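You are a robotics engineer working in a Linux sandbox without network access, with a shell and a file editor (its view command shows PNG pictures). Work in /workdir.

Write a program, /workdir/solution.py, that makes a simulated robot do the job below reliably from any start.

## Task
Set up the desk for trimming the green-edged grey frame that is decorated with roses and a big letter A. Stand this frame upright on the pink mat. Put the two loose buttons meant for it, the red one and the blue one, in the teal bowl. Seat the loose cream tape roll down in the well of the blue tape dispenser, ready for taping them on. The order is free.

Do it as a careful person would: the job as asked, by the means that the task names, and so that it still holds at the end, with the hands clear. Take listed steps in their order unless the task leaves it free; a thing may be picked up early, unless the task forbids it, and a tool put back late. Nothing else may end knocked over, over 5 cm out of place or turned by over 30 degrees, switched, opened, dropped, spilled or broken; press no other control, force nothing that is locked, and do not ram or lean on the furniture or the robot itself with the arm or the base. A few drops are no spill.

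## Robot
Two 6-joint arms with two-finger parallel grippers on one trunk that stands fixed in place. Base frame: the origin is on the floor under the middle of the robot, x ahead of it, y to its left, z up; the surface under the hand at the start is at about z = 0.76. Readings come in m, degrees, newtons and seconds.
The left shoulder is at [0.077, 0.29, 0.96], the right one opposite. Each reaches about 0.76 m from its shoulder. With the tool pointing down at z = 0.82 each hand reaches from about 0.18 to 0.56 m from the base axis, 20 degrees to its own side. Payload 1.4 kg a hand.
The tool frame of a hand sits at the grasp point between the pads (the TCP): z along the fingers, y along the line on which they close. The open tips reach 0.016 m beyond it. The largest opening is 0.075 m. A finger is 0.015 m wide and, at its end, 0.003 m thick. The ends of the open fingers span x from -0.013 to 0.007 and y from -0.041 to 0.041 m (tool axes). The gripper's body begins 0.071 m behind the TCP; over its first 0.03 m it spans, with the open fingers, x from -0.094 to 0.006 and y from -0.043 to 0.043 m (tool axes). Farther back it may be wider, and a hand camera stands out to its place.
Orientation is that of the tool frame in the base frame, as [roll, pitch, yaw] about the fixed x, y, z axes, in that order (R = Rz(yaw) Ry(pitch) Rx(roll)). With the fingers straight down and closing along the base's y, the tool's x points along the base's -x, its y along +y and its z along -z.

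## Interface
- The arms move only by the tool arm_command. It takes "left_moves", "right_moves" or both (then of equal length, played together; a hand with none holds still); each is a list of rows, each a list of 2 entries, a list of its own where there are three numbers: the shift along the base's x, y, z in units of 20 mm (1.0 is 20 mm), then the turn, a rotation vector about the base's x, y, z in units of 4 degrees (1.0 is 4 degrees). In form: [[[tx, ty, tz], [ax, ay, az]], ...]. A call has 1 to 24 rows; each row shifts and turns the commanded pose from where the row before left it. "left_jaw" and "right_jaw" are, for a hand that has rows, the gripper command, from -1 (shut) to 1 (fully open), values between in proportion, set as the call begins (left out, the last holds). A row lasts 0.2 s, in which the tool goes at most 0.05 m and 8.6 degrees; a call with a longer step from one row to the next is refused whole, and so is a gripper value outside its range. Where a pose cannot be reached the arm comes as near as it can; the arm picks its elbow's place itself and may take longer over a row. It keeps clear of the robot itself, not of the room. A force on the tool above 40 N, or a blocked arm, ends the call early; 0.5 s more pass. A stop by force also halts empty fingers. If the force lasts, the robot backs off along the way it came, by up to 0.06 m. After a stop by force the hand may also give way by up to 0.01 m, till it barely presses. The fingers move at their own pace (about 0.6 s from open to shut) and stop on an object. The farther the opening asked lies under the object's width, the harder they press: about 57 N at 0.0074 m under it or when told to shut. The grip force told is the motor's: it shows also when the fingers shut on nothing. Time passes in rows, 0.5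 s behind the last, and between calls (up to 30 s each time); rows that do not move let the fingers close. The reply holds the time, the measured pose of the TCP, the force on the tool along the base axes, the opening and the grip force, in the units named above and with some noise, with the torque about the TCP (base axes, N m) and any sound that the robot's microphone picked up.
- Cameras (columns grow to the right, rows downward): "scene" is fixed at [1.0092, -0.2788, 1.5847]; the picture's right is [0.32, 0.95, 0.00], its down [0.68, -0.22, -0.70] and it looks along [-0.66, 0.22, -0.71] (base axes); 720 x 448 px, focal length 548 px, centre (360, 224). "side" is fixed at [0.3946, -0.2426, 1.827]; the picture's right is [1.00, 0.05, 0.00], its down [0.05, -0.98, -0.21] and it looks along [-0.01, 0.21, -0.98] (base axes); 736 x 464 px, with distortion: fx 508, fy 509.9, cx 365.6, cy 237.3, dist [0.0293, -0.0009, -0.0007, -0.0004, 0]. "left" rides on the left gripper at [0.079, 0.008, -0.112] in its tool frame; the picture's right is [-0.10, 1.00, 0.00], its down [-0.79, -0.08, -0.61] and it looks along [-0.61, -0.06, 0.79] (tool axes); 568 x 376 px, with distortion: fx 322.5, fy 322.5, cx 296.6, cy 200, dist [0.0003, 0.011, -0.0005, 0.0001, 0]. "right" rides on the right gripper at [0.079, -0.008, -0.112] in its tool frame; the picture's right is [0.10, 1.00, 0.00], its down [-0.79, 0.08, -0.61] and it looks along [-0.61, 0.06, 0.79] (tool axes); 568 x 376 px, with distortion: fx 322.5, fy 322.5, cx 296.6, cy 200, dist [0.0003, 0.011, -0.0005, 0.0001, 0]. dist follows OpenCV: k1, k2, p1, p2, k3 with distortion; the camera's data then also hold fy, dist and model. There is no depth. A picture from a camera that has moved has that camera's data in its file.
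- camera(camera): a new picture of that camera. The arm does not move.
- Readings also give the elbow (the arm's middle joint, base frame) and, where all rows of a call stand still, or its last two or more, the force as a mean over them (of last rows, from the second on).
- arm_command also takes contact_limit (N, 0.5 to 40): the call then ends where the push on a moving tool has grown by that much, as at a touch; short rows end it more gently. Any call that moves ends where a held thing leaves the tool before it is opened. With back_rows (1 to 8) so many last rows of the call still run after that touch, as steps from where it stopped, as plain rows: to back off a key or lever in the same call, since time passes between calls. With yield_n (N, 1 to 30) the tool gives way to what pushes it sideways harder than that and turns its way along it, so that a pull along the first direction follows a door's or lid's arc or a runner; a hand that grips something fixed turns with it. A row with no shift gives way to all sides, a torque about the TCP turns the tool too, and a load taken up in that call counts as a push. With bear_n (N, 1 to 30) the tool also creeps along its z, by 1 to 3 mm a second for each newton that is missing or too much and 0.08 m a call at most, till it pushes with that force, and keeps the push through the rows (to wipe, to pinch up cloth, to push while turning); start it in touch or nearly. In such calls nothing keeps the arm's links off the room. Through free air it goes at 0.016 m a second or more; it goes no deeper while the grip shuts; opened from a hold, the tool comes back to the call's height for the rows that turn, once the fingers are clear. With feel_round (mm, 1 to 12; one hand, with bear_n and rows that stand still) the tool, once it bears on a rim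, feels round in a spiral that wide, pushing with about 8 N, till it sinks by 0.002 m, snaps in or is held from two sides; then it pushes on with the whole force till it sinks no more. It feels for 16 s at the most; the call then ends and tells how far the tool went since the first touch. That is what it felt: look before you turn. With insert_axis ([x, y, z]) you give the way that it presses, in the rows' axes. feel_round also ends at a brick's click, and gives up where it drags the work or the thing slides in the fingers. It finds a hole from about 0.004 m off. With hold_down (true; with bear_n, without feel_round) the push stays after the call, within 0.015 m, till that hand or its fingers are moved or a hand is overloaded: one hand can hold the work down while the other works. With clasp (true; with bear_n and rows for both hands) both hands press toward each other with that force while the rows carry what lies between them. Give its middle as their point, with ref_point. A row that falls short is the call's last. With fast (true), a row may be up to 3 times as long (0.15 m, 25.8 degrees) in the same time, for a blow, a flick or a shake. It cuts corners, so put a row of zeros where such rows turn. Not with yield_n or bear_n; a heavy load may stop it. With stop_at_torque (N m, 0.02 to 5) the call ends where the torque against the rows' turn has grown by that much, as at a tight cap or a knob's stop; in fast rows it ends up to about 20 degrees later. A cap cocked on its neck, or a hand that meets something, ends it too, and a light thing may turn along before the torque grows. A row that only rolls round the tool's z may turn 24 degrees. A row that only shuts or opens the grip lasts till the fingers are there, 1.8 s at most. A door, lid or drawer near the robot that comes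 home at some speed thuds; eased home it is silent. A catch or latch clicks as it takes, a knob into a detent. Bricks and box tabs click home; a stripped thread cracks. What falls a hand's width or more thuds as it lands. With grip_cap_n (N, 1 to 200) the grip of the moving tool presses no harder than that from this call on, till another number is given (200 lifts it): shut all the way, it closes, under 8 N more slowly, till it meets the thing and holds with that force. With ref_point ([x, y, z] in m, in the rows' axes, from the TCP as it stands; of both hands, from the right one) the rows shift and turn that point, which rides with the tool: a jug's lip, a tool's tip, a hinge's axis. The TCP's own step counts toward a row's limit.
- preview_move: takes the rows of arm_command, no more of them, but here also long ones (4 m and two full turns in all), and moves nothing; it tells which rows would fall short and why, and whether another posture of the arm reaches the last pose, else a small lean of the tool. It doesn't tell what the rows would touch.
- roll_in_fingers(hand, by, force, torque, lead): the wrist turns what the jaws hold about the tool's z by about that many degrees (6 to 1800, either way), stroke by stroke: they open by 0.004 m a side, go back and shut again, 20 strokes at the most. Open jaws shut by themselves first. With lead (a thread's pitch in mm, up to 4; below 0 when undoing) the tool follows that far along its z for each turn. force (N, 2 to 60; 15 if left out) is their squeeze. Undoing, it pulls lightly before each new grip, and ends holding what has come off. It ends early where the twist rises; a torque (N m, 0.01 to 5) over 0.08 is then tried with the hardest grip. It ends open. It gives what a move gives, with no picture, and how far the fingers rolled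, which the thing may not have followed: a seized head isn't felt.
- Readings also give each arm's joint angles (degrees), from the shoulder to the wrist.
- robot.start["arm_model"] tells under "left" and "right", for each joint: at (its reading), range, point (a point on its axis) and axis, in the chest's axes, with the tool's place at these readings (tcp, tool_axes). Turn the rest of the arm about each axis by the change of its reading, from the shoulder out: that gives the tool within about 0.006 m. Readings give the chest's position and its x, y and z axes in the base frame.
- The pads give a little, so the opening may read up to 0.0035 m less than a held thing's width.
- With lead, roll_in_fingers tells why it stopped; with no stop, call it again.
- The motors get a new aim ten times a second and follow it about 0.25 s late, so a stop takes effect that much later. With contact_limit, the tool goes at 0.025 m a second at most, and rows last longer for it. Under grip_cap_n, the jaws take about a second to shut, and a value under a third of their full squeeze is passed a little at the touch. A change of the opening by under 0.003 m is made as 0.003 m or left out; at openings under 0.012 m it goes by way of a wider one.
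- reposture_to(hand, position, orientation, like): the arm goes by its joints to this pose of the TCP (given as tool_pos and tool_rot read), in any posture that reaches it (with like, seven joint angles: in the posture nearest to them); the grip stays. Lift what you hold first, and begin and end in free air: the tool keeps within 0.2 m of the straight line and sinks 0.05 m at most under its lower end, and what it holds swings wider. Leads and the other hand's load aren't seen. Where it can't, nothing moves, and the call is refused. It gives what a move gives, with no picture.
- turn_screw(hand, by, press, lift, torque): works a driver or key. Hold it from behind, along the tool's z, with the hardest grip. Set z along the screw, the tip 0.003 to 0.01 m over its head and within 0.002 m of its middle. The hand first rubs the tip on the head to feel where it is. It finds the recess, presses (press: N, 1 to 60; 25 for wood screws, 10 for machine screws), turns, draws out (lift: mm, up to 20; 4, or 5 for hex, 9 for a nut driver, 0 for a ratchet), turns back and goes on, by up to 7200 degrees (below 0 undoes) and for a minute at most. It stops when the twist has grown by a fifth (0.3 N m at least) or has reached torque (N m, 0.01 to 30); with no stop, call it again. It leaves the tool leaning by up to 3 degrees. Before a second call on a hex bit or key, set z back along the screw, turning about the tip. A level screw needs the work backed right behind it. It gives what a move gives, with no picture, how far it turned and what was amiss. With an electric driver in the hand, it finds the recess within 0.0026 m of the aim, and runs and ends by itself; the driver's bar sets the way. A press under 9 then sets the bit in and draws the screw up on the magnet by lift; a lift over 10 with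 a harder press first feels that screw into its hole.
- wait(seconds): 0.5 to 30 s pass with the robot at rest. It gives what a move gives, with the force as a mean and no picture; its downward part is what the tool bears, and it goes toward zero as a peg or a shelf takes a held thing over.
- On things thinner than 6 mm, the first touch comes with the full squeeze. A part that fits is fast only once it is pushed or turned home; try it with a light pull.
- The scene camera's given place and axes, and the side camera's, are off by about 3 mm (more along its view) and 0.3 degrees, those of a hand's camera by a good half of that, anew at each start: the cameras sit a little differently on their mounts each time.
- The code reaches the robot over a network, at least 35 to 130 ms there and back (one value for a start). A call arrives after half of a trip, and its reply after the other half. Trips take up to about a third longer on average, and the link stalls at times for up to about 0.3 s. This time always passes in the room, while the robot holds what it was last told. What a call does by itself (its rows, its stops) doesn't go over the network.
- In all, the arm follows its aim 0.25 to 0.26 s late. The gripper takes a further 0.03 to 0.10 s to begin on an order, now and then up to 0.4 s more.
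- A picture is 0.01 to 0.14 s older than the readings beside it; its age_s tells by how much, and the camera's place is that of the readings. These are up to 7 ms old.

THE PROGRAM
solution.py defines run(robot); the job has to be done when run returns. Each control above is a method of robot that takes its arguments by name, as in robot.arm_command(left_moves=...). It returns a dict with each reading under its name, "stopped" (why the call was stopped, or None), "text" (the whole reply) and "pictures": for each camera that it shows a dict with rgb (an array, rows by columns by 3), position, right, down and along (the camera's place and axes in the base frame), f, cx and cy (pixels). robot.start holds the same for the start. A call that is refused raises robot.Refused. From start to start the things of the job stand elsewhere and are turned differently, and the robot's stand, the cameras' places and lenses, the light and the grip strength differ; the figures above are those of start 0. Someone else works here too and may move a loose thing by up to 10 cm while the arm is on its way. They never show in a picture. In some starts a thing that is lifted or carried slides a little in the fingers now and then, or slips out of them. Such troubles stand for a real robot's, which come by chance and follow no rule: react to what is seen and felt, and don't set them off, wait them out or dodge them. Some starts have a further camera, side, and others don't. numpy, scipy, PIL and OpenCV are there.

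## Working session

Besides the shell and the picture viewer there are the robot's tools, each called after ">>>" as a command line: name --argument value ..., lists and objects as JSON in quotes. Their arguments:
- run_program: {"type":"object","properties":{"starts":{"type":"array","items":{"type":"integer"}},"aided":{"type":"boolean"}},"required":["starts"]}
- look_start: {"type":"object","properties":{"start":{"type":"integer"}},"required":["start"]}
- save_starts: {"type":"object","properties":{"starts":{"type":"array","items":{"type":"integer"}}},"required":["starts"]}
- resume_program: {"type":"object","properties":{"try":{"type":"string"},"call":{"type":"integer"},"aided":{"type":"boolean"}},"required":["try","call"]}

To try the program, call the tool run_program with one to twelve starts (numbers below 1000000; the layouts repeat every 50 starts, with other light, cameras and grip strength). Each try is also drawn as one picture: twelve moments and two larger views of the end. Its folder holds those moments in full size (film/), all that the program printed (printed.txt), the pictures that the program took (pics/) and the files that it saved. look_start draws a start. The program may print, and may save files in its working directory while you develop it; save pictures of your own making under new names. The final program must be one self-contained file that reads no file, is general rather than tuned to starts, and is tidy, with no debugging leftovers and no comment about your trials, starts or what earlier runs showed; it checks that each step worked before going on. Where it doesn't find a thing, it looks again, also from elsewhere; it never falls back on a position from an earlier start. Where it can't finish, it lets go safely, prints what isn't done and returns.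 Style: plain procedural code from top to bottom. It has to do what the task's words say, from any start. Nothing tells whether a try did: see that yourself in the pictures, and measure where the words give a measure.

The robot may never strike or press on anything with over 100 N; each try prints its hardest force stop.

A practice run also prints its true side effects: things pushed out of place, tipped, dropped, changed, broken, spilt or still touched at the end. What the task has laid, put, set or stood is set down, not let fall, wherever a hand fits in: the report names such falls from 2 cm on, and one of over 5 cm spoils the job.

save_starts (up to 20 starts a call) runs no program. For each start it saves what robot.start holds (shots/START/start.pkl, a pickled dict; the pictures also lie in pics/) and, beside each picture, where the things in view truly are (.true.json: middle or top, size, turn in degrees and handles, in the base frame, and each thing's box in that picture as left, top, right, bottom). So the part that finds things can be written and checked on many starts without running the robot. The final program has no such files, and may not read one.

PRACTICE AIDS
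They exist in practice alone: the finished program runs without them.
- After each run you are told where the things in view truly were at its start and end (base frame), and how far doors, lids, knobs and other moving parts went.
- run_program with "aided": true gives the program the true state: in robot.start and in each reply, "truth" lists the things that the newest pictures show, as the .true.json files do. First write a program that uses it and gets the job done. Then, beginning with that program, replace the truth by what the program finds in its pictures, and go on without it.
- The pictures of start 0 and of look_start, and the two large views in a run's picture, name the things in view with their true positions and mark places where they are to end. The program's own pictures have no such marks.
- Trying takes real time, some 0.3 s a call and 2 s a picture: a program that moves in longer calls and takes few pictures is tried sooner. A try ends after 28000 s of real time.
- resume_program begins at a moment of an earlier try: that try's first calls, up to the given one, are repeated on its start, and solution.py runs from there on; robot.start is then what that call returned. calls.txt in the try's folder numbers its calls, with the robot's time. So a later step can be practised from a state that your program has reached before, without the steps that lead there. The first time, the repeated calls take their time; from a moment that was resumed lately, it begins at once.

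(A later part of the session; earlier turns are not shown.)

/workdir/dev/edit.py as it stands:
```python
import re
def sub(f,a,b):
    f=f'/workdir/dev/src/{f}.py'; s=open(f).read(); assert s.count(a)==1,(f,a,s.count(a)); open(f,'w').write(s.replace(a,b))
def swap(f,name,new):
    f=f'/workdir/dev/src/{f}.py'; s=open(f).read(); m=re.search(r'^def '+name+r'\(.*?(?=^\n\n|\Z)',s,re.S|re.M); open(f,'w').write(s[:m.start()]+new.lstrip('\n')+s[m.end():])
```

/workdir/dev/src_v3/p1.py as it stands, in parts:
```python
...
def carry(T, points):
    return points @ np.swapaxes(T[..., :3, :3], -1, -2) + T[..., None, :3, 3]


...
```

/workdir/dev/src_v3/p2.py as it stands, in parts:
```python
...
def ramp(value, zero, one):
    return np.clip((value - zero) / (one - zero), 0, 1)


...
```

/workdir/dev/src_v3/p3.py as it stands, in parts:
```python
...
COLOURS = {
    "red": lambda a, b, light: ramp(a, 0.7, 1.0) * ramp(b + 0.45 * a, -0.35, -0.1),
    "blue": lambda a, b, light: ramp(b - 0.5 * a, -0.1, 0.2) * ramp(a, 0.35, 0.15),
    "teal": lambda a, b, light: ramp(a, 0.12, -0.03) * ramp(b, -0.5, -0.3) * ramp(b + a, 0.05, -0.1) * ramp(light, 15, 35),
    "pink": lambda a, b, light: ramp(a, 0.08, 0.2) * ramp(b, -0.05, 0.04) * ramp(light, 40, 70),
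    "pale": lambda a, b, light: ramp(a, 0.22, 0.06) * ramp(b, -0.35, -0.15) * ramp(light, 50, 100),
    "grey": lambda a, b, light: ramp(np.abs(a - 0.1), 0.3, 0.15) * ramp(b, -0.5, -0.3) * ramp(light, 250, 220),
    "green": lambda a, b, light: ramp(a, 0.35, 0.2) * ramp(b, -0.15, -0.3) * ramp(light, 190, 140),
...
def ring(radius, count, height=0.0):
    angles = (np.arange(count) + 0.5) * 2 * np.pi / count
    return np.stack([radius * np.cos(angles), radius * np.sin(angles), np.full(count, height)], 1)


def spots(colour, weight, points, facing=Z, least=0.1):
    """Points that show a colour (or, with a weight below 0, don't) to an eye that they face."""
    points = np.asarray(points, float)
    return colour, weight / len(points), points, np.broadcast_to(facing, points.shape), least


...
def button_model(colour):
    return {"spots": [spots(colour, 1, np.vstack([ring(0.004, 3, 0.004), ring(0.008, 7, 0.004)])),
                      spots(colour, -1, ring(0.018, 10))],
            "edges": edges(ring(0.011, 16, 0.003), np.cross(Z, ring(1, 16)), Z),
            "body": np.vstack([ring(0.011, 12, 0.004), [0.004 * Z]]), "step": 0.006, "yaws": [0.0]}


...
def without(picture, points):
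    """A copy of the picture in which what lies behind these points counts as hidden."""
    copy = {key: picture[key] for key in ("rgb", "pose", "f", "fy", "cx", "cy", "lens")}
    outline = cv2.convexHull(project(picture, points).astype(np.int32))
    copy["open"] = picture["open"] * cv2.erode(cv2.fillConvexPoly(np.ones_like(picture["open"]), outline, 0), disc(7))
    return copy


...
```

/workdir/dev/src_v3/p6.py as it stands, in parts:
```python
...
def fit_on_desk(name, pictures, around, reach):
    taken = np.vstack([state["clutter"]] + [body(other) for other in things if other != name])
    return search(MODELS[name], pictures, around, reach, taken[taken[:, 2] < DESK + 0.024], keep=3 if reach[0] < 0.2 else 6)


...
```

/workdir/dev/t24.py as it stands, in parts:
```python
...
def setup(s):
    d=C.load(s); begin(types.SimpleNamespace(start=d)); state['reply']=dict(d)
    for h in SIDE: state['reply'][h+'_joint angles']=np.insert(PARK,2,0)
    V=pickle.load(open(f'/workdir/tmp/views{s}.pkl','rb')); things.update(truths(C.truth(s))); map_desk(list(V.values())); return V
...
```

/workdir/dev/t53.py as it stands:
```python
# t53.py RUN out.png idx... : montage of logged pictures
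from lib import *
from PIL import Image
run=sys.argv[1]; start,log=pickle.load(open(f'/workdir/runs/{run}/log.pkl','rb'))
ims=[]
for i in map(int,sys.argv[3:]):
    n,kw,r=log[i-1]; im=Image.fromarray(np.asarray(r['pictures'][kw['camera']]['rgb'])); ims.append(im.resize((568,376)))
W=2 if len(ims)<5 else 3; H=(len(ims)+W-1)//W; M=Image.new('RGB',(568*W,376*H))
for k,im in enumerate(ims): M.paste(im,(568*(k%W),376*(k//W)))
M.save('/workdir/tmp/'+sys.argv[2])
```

```bash
cd /workdir/runs; grep -h -E '^in bowl' 01[178]_*/say.txt | cut -c1-120; grep -h -E '^find (red|blue)' 01[178]_*/say.txt | awk -F'[][]' '{print $(NF-1)}' | sort | awk '{printf "[%s] ", $0}'; echo; grep -E 'True$' 01[178]_*/say.txt | cut -c1-150
```

```text
in bowl red button [ 430.9 -293.8  769. ] yaw 0 err [ 0.9 -4.8  0. ] [1.99]
in bowl blue button [ 431.5 -293.1  769. ] yaw 0 err [ 1.5 -4.1  0. ] [1.9]
in bowl red button [ 400.8 -343.6  769. ] yaw 0 err [-0.2 -3.6  0. ] [1.82]
in bowl blue button [ 401.8 -343.1  769. ] yaw 0 err [ 0.8 -3.1  0. ] [1.76]
in bowl blue button [ 416.2 -234.2  769. ] yaw 0 err [3.2 0.8 0. ] [1.67]
in bowl red button [ 415.  -231.6  769. ] yaw 0 err [2.  3.4 0. ] [1.63]
in bowl red button [ 430.8 -293.8  769. ] yaw 0 err [ 1.8 -4.8  0. ] [1.97]
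in bowl blue button [ 427.9 -294.6  769. ] yaw 0 err [ 1.9 -3.6 -3. ] [1.88]
in bowl red button [ 401.3 -343.2  769. ] yaw 0 err [-0.7 -3.2  0. ] [1.8]
in bowl blue button [ 402.  -342.3  769. ] yaw 0 err [ 1.  -2.3  0. ] [1.7]
in bowl red button [ 418.1 -305.5  769. ] yaw 0 err [ 3.1 -5.5  0. ] [1.77]
in bowl blue button [ 419.3 -304.1  769. ] yaw 0 err [ 4.3 -4.1  0. ] [1.91]
in bowl red button [ 389.3 -201.5  769. ] yaw 0 err [-6.7 -0.5  0. ] [1.59]
in bowl blue button [ 387.1 -205.8  769. ] yaw 0 err [-6.9  0.2 -3. ] [1.71]
in bowl red button [ 676.8 -241.8  769. ] yaw 0 err [-1.2 -1.8  0. ] [1.22]
in bowl blue button [ 679.6 -243.6  769. ] yaw 0 err [-0.4 -2.6 -3. ] [1.39]
in bowl red button [ 463.5 -350.3  769. ] yaw 0 err [-0.5 -0.3  0. ] [1.84]
in bowl blue button [ 457.1 -347.2  769. ] yaw 0 err [-1.9 -0.2 -3. ] [1.88]
in bowl red button [ 388.4 -213.7  769. ] yaw 0 err [-5.6  5.3  0. ] [1.83]
in bowl blue button [ 388.9 -212.8  769. ] yaw 0 err [-5.1  6.2  0. ] [2.01]
in bowl red button [ 477.3 -389.   769. ] yaw 0 err [2.3 4.  0. ] [1.89]
in bowl blue button [ 481.1 -389.   769. ] yaw 0 err [ 2.1  4.  -3. ] [1.74]
in bowl red button [ 558.7 -237.1  769. ] yaw 0 err [-4.3 -4.1  0. ] [1.7]
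in bowl blue button [ 558.6 -236.6  769. ] yaw 0 err [-4.4 -3.6  0. ] [1.85]
in bowl red button [ 615.3 -218.   769. ] yaw 0 err [-0.7  3.   0. ] [1.93]
in bowl blue button [ 605.3 -206.   769. ] yaw 0 err [ 1.3  2.  -2. ] [1.57]
in bowl red button [ 425.7 -393.4  769. ] yaw 0 err [-1.3 -3.4  0. ] [1.43]
in bowl blue button [ 426.7 -389.5  769. ] yaw 0 err [-0.3  0.5  0. ] [1.82]
[ 1.48 -0.02] [ 1.49 -0.02] [ 1.59 -0.02  1.79] [ 1.66 -0.02] [ 1.66 -0.04] [ 1.69 -0.02] [ 1.69 -0.05] [ 1.7  -0.01] [ 1.7  -0.02] [ 1.72 -0.01  1.92] [ 1.73 -0.02] [ 1.75 -0.01] [ 1.75 -0.02] [ 1.77 -0.04] [ 1.77 -0.06] [ 1.77 -0.07] [ 1.78 -0.01] [ 1.78 -0.02] [ 1.79 -0.04] [ 1.84 -0.01  2.04] [ 1.86 -0.06] [ 1.97 -0.02] [ 1.98 -0.02  2.18] [ 1.99 -0.02] [ 2.01 -0.    2.2 ] [ 2.02 -0.02] [ 2.03 -0.01] [ 2.04 -0.01  2.24] [ 2.06 -0.  ] [ 2.06 -0.  ] [ 2.06 -0.05] [ 2.09 -0.  ] [ 2.12 -0.01] [0.32 2.3 ] [0.43 1.92] [0.48 1.4 ] [0.48 2.07] [0.48 2.21] [0.49 1.85] [0.51 2.3 ] [0.51 2.42] [0.52 2.05] [0.52 2.07] [0.52 2.38] [0.53 1.8 ] [0.53 2.04] [0.53 2.43] [0.55 2.26] [0.56 2.36] [0.57 2.26] [0.84 1.86] [0.85 1.4 ] [0.85 1.5 ] [0.85 2.2 ] [0.86 2.19] [0.87 1.38] [0.88 1.44] [0.89 1.34] [0.9  1.27] [0.9  1.48] [0.91 1.38] [0.92 1.35] [0.94 1.38] [0.95 1.46] [0.99 1.19] [1.   2.21] [1.05 1.3 ] [1.08 1.24] [1.17 1.27] [1.5 0.  1.7] [1.52 0.  ] [1.67 0.01 1.87] [1.68 0.  ] [1.77 0.02] [1.85 0.02] [1.96 0.83 2.16] [1.98 0.01 2.18] [1.98 0.85 2.19] [2.   0.01 2.2 ] [2.01 0.01] [2.01 0.01 2.21] [2.03 0.  ] [2.03 0.  ] [2.08 0.  ] [2.08 0.01 2.28] [2.09 0.01 2.29] 
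011_start1/say.txt:refit blue button [ 353.6 -140.6  762. ] yaw 0 err [-1.4 -2.6  0. ] [0.39 2.18] True
018_start23/say.txt:refit red button [722.3  13.2 762. ] yaw 0 err [137.3 111.2   0. ] [1.24 1.44] True
018_start30/say.txt:refit roll [395.7 -88.1 785.5] yaw 84 err [-5.3  5.9 -0.5] 0.4 [0.77 1.64] True
018_start9/say.txt:refit red button [622.3  -3.9 762. ] yaw 0 err [78.3 -8.9  0. ] [0.79 1.29] True
018_start9/say.txt:refit red button [538.6   1.4 762. ] yaw 0 err [-5.4 -3.6  0. ] [1.09 2.1 ] True
018_start9/say.txt:refit blue button [ 240.4 -122.5  762. ] yaw 0 err [-81.6 -25.5   0. ] [0.   1.17] True
018_start9/say.txt:refit blue button [ 320.4 -100.7  762. ] yaw 0 err [-1.6 -3.7  0. ] [-0.    1.82] True
018_start9/say.txt:refit red button [606.7 -64.9 762. ] yaw 0 err [ 62.7 -69.9   0. ] [1.14 1.38] True
018_start9/say.txt:refit red button [541.8   1.3 762. ] yaw 0 err [-2.2 -3.7  0. ] [0.38 1.83] True
018_start9/say.txt:refit red button [613.3 -36.6 762. ] yaw 0 err [ 69.3 -41.6   0. ] [0.98 1.51] True
018_start9/say.txt:refit red button [541.7   1.3 762. ] yaw 0 err [-2.3 -3.7  0. ] [0.43 1.8 ] True
018_start9/say.txt:refit blue button [ 240.8 -122.4  762. ] yaw 0 err [-81.2 -25.4   0. ] [0.   1.34] True
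018_start9/say.txt:refit blue button [ 320.  -101.4  762. ] yaw 0 err [-2.  -4.4  0. ] [0.13 1.94] True
```

```bash
cd /workdir/dev; cat snap.py; cat pics.py | head -40; grep -n -B3 -A1 'red button.*True$' ../runs/018_start9/say.txt | cut -c1-140 | head -60
```

```text
"""snap.py RUN CALL : replay RUN with its own source up to CALL and save the program's state"""
from lib import *
import lib
def snapshot(run,call):
    f=f'/workdir/tmp/snap_{run}_{call}.pkl'
    if not os.path.exists(f):
        g={}; exec(compile(open(f'/workdir/runs/{run}/source.py').read(),'src','exec'),g); plans=[]; pics=[]
        g['note']=lambda tag,*a: plans.append(a[0]) if tag=='plan' else None
        look0=g['look']
        def look(c):
            p=look0(c); pics.append((R.i,{k:v for k,v in p.items() if k in ('rgb','pose','f','fy','cx','cy','lens','open','camera')})); return p
        g['look']=look
        R=Replay(run); R.log=R.log[:call]
        try: g['run'](R)
        except Done as e: assert R.i==call,(R.i,call)
        st={k:v for k,v in g['state'].items() if k!='robot'}
        pickle.dump((st,g['arms'],g['things'],plans[-1] if plans else None,dict(pics[-8:]),R.truth),open(f,'wb'))
    return pickle.load(open(f,'rb'))
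def restore(g,run,call):
    st,a,t,plan,pics,truth=snapshot(run,call)
    for k,v in (('state',st),('arms',a),('things',t)): g[k].clear(); g[k].update(v)
    return plan,pics,truth
if __name__=='__main__':
    for a in sys.argv[1:]: run,c=a.split(':'); snapshot(run,int(c)); print('ok',a)
from ev import *
class One:
    def __init__(s,start): s.start=start
    def camera(s,camera): return s.rep
def extract(run,upto=10**9):
    f=f'/workdir/tmp/pics_{run}.pkl'
    start,log=pickle.load(open(f'/workdir/runs/{run}/log.pkl','rb'))
    R=One(start); begin(R)
    if os.path.exists(f):
        out,extra,a=pickle.load(open(f,'rb')); state.update(extra); arms.update(a); return out
    out={}; n=0
    for i,(name,kw,r) in enumerate(log[:upto],1):
        if name!='camera': state['reply']=r; continue
        R.rep=r; c=kw['camera']; p=look(c)
        if c=='scene' and 'scene' not in state['fixed']: state['fixed']['scene']=p['pose']; add_to_map(p)
        elif c=='side' and 'side' not in state['fixed']:
            register(p,np.array([0.006]*3+[0.01]*3)); state['fixed']['side']=p['pose']; add_to_map(p)
        elif c in SIDE and n<6: n+=1; add_to_map(p)
        p['truth']=r.get('truth'); p['reply']={k:v for k,v in state['reply'].items() if k not in ('pictures','truth')}
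        if c in SIDE: p['tool']=p['pose']@inverse(arms[c]['mount']); p['gap']=gap(c)
        out[i]=p
    pickle.dump((out,{k:state[k] for k in ('map','weight','fixed')},arms),open(f,'wb')); return out
def offset(P):
    """scene-frame offset from truth, from the dispenser in the first survey"""
    first=list(P.values())[2:10]; T,_=search('dispenser',first); things['dispenser']=T
    t=[t for p in P.values() for t in p['truth'] or [] if t['name']=='tape dispenser'][0]
    return T@inverse(standing(*t['centre'][:2],t['yaw']+90)@shift(0.007*X))
def true_of(p,name):
    t=[t for t in p['truth'] if t['name']==name]
    return t[0] if t else None
111-  #95 t=163.1 r n=18  [0.5244, 0.0043, 0.8559] F [-1.8, -2.4, 0.7] gap 0.0402 0.1  
112-  #98 t=164.3 r n=1  [0.5244, 0.0044, 0.8558] F [-2.2, -2.7, 0.5] gap 0.0402 0.1  
113-  pic#99 r  q=0.53 a=601 chi=2 [ 1.5 -1.6 -0.3  0.   0.1 -0.2]
114:refit red button [622.3  -3.9 762. ] yaw 0 err [78.3 -8.9  0. ] [0.79 1.29] True
115-setback
--
119-  #102 t=170.6 r n=9  [0.5732, 0.0081, 0.8223] F [-0.5, 0.4, 2.2] gap 0.0402 0.1  
120-  #105 t=171.9 r n=1  [0.5732, 0.008, 0.8222] F [-0.7, 0.6, 1.8] gap 0.0402 0.1  
121-  pic#106 r  q=0.50 a=308 chi=3 [0.4 0.5 0.9 0.1 0.5 0.2]
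122:refit red button [538.6   1.4 762. ] yaw 0 err [-5.4 -3.6  0. ] [1.09 2.1 ] True
123-setback
--
137-refit blue button [ 320.4 -100.7  762. ] yaw 0 err [-1.6 -3.7  0. ] [-0.    1.82] True
138-  #119 t=187.8 r n=1  [0.5154, 0.0087, 0.8327] F [-6.5, -5.5, -1.1] gap 0.0402 0.1  
139-  pic#120 r  q=0.58 a=537 chi=2 [ 1.3 -0.9 -0.7 -0.  -0.1 -0.2]
140:refit red button [606.7 -64.9 762. ] yaw 0 err [ 62.7 -69.9   0. ] [1.14 1.38] True
141-setback
--
143-PLAN blue button right final 7.1 place [ 0.423 -0.39   0.776] skew [0. 0. 0.] q [ 40.  26. 120.  27.  78. -71.] [-12.  31. 107.  39.  77
144-  #122 t=191.9 r n=1 {'right_jaw': 0.06666666666666665} [0.4925, 0.01, 0.8825] F [3.3, 3.4, -0.8] gap 0.0402 0.0  
145-  #123 t=197.1 r n=23  [0.3288, -0.0945, 0.836] F [3.1, 2.2, 0.0] gap 0.0402 0.2  
146:refit red button [541.8   1.3 762. ] yaw 0 err [-2.2 -3.7  0. ] [0.38 1.83] True
147-  #126 t=198.4 r n=1  [0.3287, -0.0946, 0.836] F [2.4, 1.4, -0.4] gap 0.0402 0.1  
--
154-  #130 t=206.7 r n=20  [0.5226, 0.0059, 0.8315] F [-6.5, -4.7, 0.4] gap 0.0402 0.0  
155-  #133 t=208.0 r n=1  [0.5227, 0.0059, 0.8316] F [-5.7, -3.9, 0.1] gap 0.0402 0.0  
156-  pic#134 r  q=0.58 a=544 chi=1 [-0.1  1.1 -0.6  0.1  0.1  0.1]
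157:refit red button [613.3 -36.6 762. ] yaw 0 err [ 69.3 -41.6   0. ] [0.98 1.51] True
158-setback
--
160-PLAN blue button right final 7.1 place [ 0.423 -0.39   0.776] skew [0. 0. 0.] q [ 38.  35. 107.  36.  89.   2.] [  -6.   31.  109.   38.
161-  #136 t=212.1 r n=1 {'right_jaw': 0.06666666666666665} [0.5016, 0.0016, 0.8822] F [5.5, 4.1, -0.1] gap 0.0402 0.0  
162-  #137 t=215.1 r n=11  [0.3246, -0.0915, 0.8326] F [4.6, 2.3, -0.4] gap 0.0402 0.0  
163:refit red button [541.7   1.3 762. ] yaw 0 err [-2.3 -3.7  0. ] [0.43 1.8 ] True
164-  #140 t=216.4 r n=1  [0.3245, -0.0914, 0.8326] F [3.7, 1.8, -1.3] gap 0.0402 0.1  
```

```bash
cd /workdir/dev; python3 t53.py 018_start9 m.png 99 120 134 97
```

```text
(no output)
```

View /workdir/tmp/m.png

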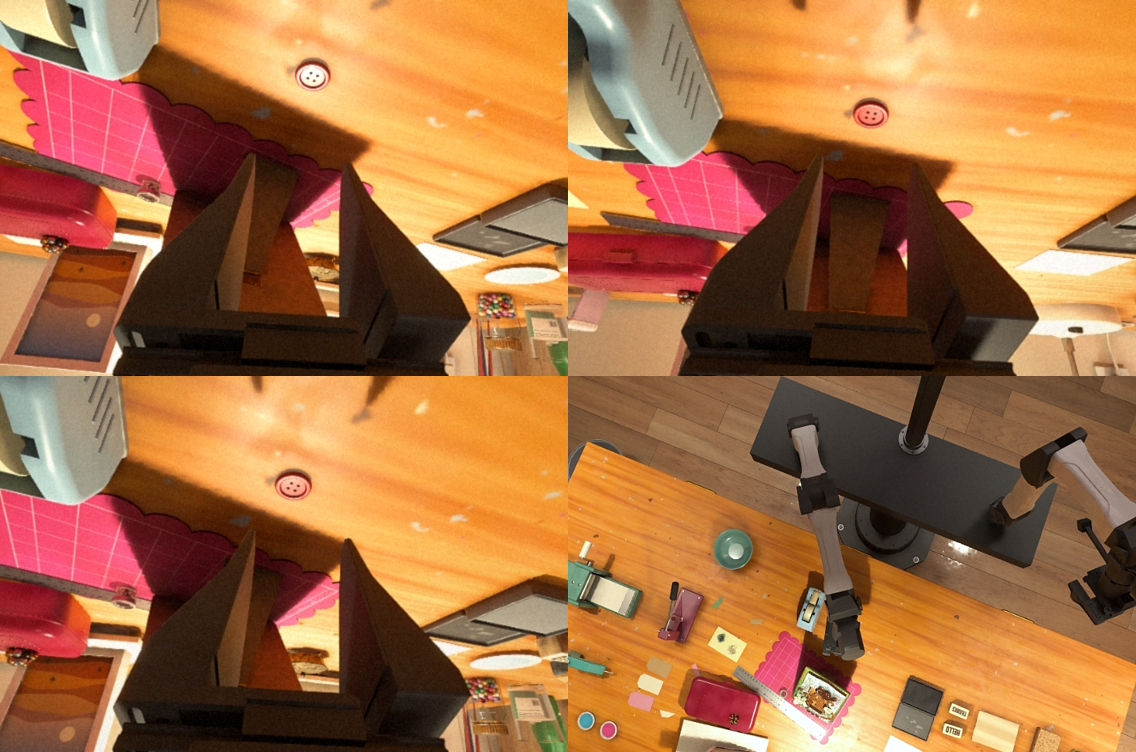

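```bash
cd /workdir/dev; cat > e_fix1.py <<'EOF'
from edit import *
sub('p3','''    "red": lambda a, b, light: ramp(a, 0.7, 1.0) * ramp(b + 0.45 * a, -0.35, -0.1),
    "blue": lambda a, b, light: ramp(b - 0.5 * a, -0.1, 0.2) * ramp(a, 0.35, 0.15),
''','''    "red": lambda a, b, light: ramp(a, 0.7, 1.0) * ramp(b + 0.45 * a, -0.35, -0.1),
    "blue": lambda a, b, light: ramp(b - 0.5 * a, -0.1, 0.2) * ramp(a, 0.35, 0.15),
    "glare": lambda a, b, light: ramp(light, 150, 200) * ramp(b, -0.3, -0.15) * ramp(b, 0.3, 0.15),
    "glossy red": lambda *hue: np.maximum(COLOURS["red"](*hue), 0.6 * COLOURS["glare"](*hue)),
    "glossy blue": lambda *hue: np.maximum(COLOURS["blue"](*hue), 0.6 * COLOURS["glare"](*hue)),
''')
sub('p3','''spots(colour, 1, np.vstack([ring(0.004, 3, 0.004), ring(0.008, 7, 0.004)])),
                      spots(colour, -1, ring(0.018, 10))]''','''spots("glossy " + colour, 1, np.vstack([ring(0.004, 3, 0.004), ring(0.008, 7, 0.004)])),
                      spots("glossy " + colour, -1, ring(0.018, 10))]''')
EOF
python3 e_fix1.py
cat > t54.py <<'EOF'
from t24 import *
for s in map(int,sys.argv[1:]):
    V=setup(s); out=f'{s:2d} {len(V)}'
    if s in (16,17,23): things['red button'],things['blue button']=things['blue button'],things['red button']
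    for label,P in (('all',list(V.values())),('fix',[V[k] for k in ('scene','side') if k in V][:1+s%2])):
      for n in ('red button','blue button'):
        G=things[n]; T,sc=fit_on_desk(n,P,(0.53,0),(0.36,0.52)); e=np.linalg.norm(T[:2,3]-G[:2,3])
        Q=[without(p,carry(G,ring(0.02,12,0.002))) for p in P]; F,fs=fit_on_desk(n,Q,(0.53,0),(0.36,0.52))
        out+=f' | {label} {n[0]} e{e*1e3:3.0f} {sc:.2f} f {fs:.2f}'+(f' {F[:2,3].round(2)}' if fs>1.25 else '')
    print(out,flush=True)
EOF
(python3 t54.py $(seq 0 19) > /tmp/a.txt & python3 t54.py $(seq 20 39) > /tmp/b.txt; wait); cat /tmp/a.txt /tmp/b.txt
```

```text
 0 4 | all r e  5 1.75 f 1.07 | all b e  4 1.96 f 1.07 | fix r e  7 1.57 f 0.96 | fix b e  5 1.64 f 0.54
 1 4 | all r e  3 1.80 f 0.92 | all b e  3 1.98 f 0.84 | fix r e  3 1.68 f 0.96 | fix b e  3 1.85 f 0.73
 2 4 | all r e 10 1.61 f 1.08 | all b e  9 1.97 f 0.79 | fix r e 13 1.31 f 1.14 | fix b e 11 1.63 f 0.89
 3 4 | all r e  1 1.59 f 1.16 | all b e  3 2.00 f 1.14 | fix r e  2 1.60 f 1.16 | fix b e  4 1.86 f 1.14
 4 4 | all r e  9 1.65 f 0.79 | all b e  6 1.83 f 0.74 | fix r e  6 1.41 f 1.02 | fix b e  5 1.78 f 0.96
 5 4 | all r e  6 1.73 f 1.16 | all b e  6 1.77 f 0.80 | fix r e  6 1.59 f 1.08 | fix b e  6 1.64 f 0.75
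 6 4 | all r e  5 1.76 f 0.93 | all b e  6 2.07 f 0.83 | fix r e  5 1.72 f 0.95 | fix b e  5 1.89 f 0.82
 7 4 | all r e  3 1.81 f 1.22 | all b e  4 2.00 f 1.21 | fix r e  4 1.64 f 0.99 | fix b e  5 1.76 f 0.90
 8 4 | all r e  2 1.81 f 0.87 | all b e  2 1.95 f 0.75 | fix r e  1 1.54 f 1.03 | fix b e  2 1.80 f 0.91
 9 4 | all r e  5 1.85 f 0.96 | all b e  5 2.02 f 0.75 | fix r e  4 1.84 f 0.95 | fix b e  5 1.89 f 0.75
10 4 | all r e  7 1.40 f 1.09 | all b e  7 1.93 f 0.78 | fix r e  6 1.57 f 1.05 | fix b e  6 1.62 f 0.82
11 4 | all r e  4 1.59 f 0.94 | all b e  3 1.75 f 0.74 | fix r e  3 1.57 f 1.07 | fix b e  3 1.66 f 0.74
12 4 | all r e  2 1.57 f 1.15 | all b e  1 1.97 f 0.75 | fix r e  2 1.55 f 1.15 | fix b e  1 1.63 f 0.75
13 4 | all r e  7 1.85 f 0.92 | all b e  6 1.77 f 0.76 | fix r e  8 1.62 f 0.99 | fix b e  6 1.35 f 0.76
14 4 | all r e  2 1.81 f 1.09 | all b e  3 2.06 f 1.09 | fix r e  3 1.61 f 1.09 | fix b e  4 1.86 f 1.09
15 4 | all r e  1 1.64 f 1.02 | all b e  2 1.96 f 1.03 | fix r e  1 1.64 f 1.04 | fix b e  2 1.96 f 1.03
16 4 | all r e  1 1.73 f 1.13 | all b e  1 1.74 f 1.13 | fix r e  2 1.52 f 1.13 | fix b e  2 1.68 f 1.13
17 4 | all r e 10 1.78 f 0.92 | all b e 10 1.99 f 0.98 | fix r e 10 1.52 f 0.92 | fix b e  9 1.96 f 0.98
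18 4 | all r e  6 1.72 f 1.21 | all b e  5 1.95 f 1.21 | fix r e497 1.20 f 1.21 | fix b e  4 1.89 f 1.21
19 4 | all r e  4 1.19 f 1.06 | all b e  4 1.93 f 1.06 | fix r e  4 1.77 f 0.94 | fix b e  3 1.80 f 0.77
20 4 | all r e  6 1.72 f 1.04 | all b e  8 2.01 f 1.04 | fix r e  9 1.56 f 1.04 | fix b e 10 1.67 f 1.22
21 4 | all r e 12 1.80 f 0.80 | all b e 12 1.91 f 1.06 | fix r e 13 1.64 f 0.97 | fix b e 12 1.90 f 0.80
22 4 | all r e  4 1.68 f 1.00 | all b e  2 2.07 f 1.00 | fix r e  3 1.69 f 0.91 | fix b e  2 1.70 f 0.72
23 4 | all r e  3 1.65 f 0.88 | all b e  1 1.89 f 0.71 | fix r e  3 1.62 f 0.88 | fix b e  2 1.77 f 0.76
24 4 | all r e  2 1.84 f 1.16 | all b e  3 1.94 f 0.87 | fix r e  3 1.67 f 1.16 | fix b e  3 1.85 f 0.87
25 4 | all r e  8 1.84 f 1.10 | all b e  8 1.95 f 1.33 [0.85 0.08] | fix r e  8 1.61 f 1.10 | fix b e  9 1.76 f 1.33 [0.85 0.08]
26 4 | all r e  6 1.62 f 0.97 | all b e  7 1.99 f 0.84 | fix r e  8 1.49 f 0.95 | fix b e  8 1.66 f 0.83
27 4 | all r e 12 1.83 f 0.90 | all b e 12 1.92 f 0.91 | fix r e 12 1.73 f 0.91 | fix b e 11 1.76 f 0.91
28 4 | all r e  2 1.65 f 1.07 | all b e  2 1.85 f 0.97 | fix r e  3 1.82 f 1.07 | fix b e  3 1.42 f 0.72
29 4 | all r e  8 1.57 f 0.87 | all b e  7 2.02 f 0.94 | fix r e  8 1.57 f 0.89 | fix b e  7 1.90 f 0.94
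30 4 | all r e  9 1.81 f 1.10 | all b e  8 2.03 f 1.10 | fix r e  8 1.75 f 1.10 | fix b e  8 1.82 f 1.10
31 4 | all r e  4 1.44 f 1.11 | all b e  5 1.81 f 1.11 | fix r e  5 1.57 f 1.11 | fix b e  5 1.78 f 1.11
32 4 | all r e 11 1.66 f 0.95 | all b e 10 1.91 f 0.68 | fix r e 10 1.28 f 1.01 | fix b e  9 1.76 f 0.98
33 4 | all r e  8 1.74 f 1.06 | all b e  9 1.99 f 1.06 | fix r e  8 1.63 f 1.06 | fix b e  9 1.78 f 1.06
34 4 | all r e  1 1.91 f 1.15 | all b e  3 1.99 f 1.23 | fix r e  2 1.72 f 0.92 | fix b e  3 1.61 f 0.98
35 4 | all r e  4 1.71 f 0.97 | all b e  6 1.95 f 0.80 | fix r e  6 1.66 f 0.90 | fix b e  7 1.77 f 0.82
36 4 | all r e  5 1.76 f 1.21 | all b e  7 1.51 f 0.90 | fix r e  4 1.65 f 0.90 | fix b e  7 1.55 f 0.77
37 4 | all r e  5 1.90 f 0.82 | all b e  6 1.67 f 0.80 | fix r e  6 1.81 f 0.97 | fix b e  6 1.73 f 0.81
38 4 | all r e  7 1.68 f 0.88 | all b e  6 2.02 f 0.82 | fix r e  4 1.77 f 1.20 | fix b e  5 1.98 f 1.20
39 4 | all r e 11 1.69 f 0.92 | all b e 12 1.93 f 0.92 | fix r e 11 1.57 f 0.98 | fix b e 12 1.77 f 0.92
```

```bash
cd /workdir/dev; grep -n -B8 -A3 'TRAVEL FAILED' ../runs/018_start37/say.txt | cut -c1-170; python3 t47.py 018_start37 100 113; cat t51.py
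```

```text
124-  #104 t=166.9 r n=11  [0.5748, -0.027, 0.9436] F [4.5, 3.1, -0.5] gap 0.0581 0.0  
125-  #105 t=167.7 r n=1  [0.5748, -0.027, 0.9435] F [5.1, 2.0, -0.6] gap 0.0581 0.1  
126-  pic#106 r  q=0.50 a=393 chi=2 [ 0.5  0.  -2.1 -0.2  0.1 -0.2]
127-refit frame [675.3 -27.9 831. ] yaw 141 err [2.3 5.1 1. ] -0.3 [1.08 1.19] False
128-PLAN red button right final 6.9 place [ 0.477 -0.386  0.776] skew [0. 0. 0.] q [ 41.  48.  82.  49.  90. -77.] [ -6.  42.  91.  47.  90. -94.]
129-  #109 t=169.9 r n=1 {'right_jaw': 0.06666666666666665} [0.5744, -0.027, 0.9429] F [4.0, 2.4, -1.0] gap 0.04 0.1  
130-  #110 t=175.5 r n=24  [0.4512, -0.035, 0.8686] F [-5.8, -6.7, -1.9] gap 0.04 0.1  
131-  #111 t=178.5 r n=12  [0.4214, -0.0418, 0.8522] F [-1.6, -2.7, 0.2] gap 0.04 0.0  
132:TRAVEL FAILED ('right', array([ 41.157,  43.421,  78.111,  57.866,  89.647, -76.911]))
133-setback
134-  #112 t=180.9 r n=9  [0.4244, -0.0433, 0.9041] F [-2.9, -2.3, -0.7] gap 0.04 0.1  
135-PLAN red button right final 6.9 place [ 0.477 -0.386  0.776] skew [0. 0. 0.] q [ 41.  48.  82.  49.  90. -77.] [ -6.  42.  91.  47.  90. -94.]
100 7 da [ -1.1  -1.8   2.7  -7.6  -2.9  -1.8] dq [ -1.0  -0.1   2.7  -7.8  -1.9  -1.6] a-q [ -0.2  -1.9   0.3  -3.0   0.1   0.3] p [611.3 -35.7 907.0] tr-p [-103.3 -73.3 -112.0] -2.7 
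101 7 da [ -0.0   2.1   1.5  -2.0  -0.0  -0.0] dq [ -0.1   0.2   1.1  -1.5  -0.1   0.0] a-q [ -0.1  -0.0   0.7  -3.5   0.2   0.3] p [611.0 -36.5 901.3] tr-p [-103.0 -72.5 -106.3] 1.0 
102 5 da [  0.2   0.9   0.9  -1.8   0.2   0.2] dq [  0.1   0.7   1.1  -1.6   0.0   0.0] a-q [ -0.0   0.2   0.4  -3.7   0.4   0.5] p [609.5 -36.3 892.7] tr-p [-101.5 -72.7 -97.7] 1.1 
103 2 da [  0.0   0.0   0.0   0.0   0.0   0.0] dq [  0.0   0.0   0.0  -2.7   0.1   0.1] a-q [ -0.0   0.2   0.4  -1.0   0.3   0.4] p [615.8 -33.1 901.5] tr-p [-107.8 -75.9 -106.5] 1.4 
104 11 da [  3.6 -11.8   9.8  -0.4   3.6   2.3] dq [  3.5 -10.8   9.7  -0.7   3.5   2.6] a-q [  0.1  -0.8   0.6  -0.7   0.4   0.1] p [574.8 -27.0 943.6] tr-p [-66.8 -82.0 -148.6] -0.5 
105 1 da [  0.0   0.0   0.0   0.0   0.0   0.0] dq [  0.0   0.0   0.0   0.0   0.0   0.0] a-q [  0.1  -0.8   0.6  -0.7   0.4   0.1] p [574.8 -27.0 943.5] tr-p [-66.8 -82.0 -148.5] -0.6 
109 1 da [  0.0   0.0   0.0   0.0   0.0   0.0] dq [  0.0   0.0   0.4  -0.6   0.0  -0.2] a-q [  0.1  -0.8   0.2  -0.1   0.4   0.3] p [574.4 -27.0 942.9] tr-p [-66.4 -82.0 -147.9] -1.0 
110 24 da [  4.8   8.7 -18.9  49.6 -29.2 -103.5] dq [  4.7   7.1 -18.1  49.0 -28.5 -102.9] a-q [  0.2   0.8  -0.6   0.5  -0.3  -0.3] p [451.2 -35.0 868.6] tr-p [ 56.8 -74.0 -73.6] -1.9 
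111 12 da [  2.1   9.0 -12.6  25.3  -6.4 -48.5] dq [  2.2   9.2 -12.9  25.5  -6.3 -48.5] a-q [  0.1   0.6  -0.3   0.3  -0.4  -0.3] p [421.4 -41.8 852.2] tr-p [ 86.6 -67.2 -57.2] 0.2 
112 9 da [ -0.5  -0.6 -11.9  12.4   0.1  -0.6] dq [ -0.3  -0.3 -11.3  12.1   0.0  -0.9] a-q [ -0.1   0.3  -0.9   0.6  -0.4  -0.1] p [424.4 -43.3 904.1] tr-p [ 83.6 -65.7 -109.1] -0.7 
113 1 da [  0.0   0.0   0.0   0.0   0.0   0.0] dq [  0.0   0.0   0.0   0.0   0.0   0.0] a-q [ -0.1   0.3  -0.9   0.6  -0.4  -0.1] p [424.4 -43.2 904.1] tr-p [ 83.6 -65.8 -109.1] -1.9 
[-50.5  -9.1  78.9  80.8  89.7  -0.6]
from lib import *
run,call=sys.argv[1],int(sys.argv[2])
g={}; exec(compile(open(f'/workdir/runs/{run}/source.py').read(),'src','exec'),g)
R=Replay(run); s0=g['send']
def send(hand,aims,**o):
    i=R.i; a0=g['arms'][hand]['aim']; r=s0(hand,aims,**o)
    if i<call<=R.i: print(a0); print(aims.round(1)); print(r,g['joints'](hand),g['state']['reply']['text'][:900]); raise Done
    return r
g['send']=send
try: g['run'](R)
except Done: pass
```

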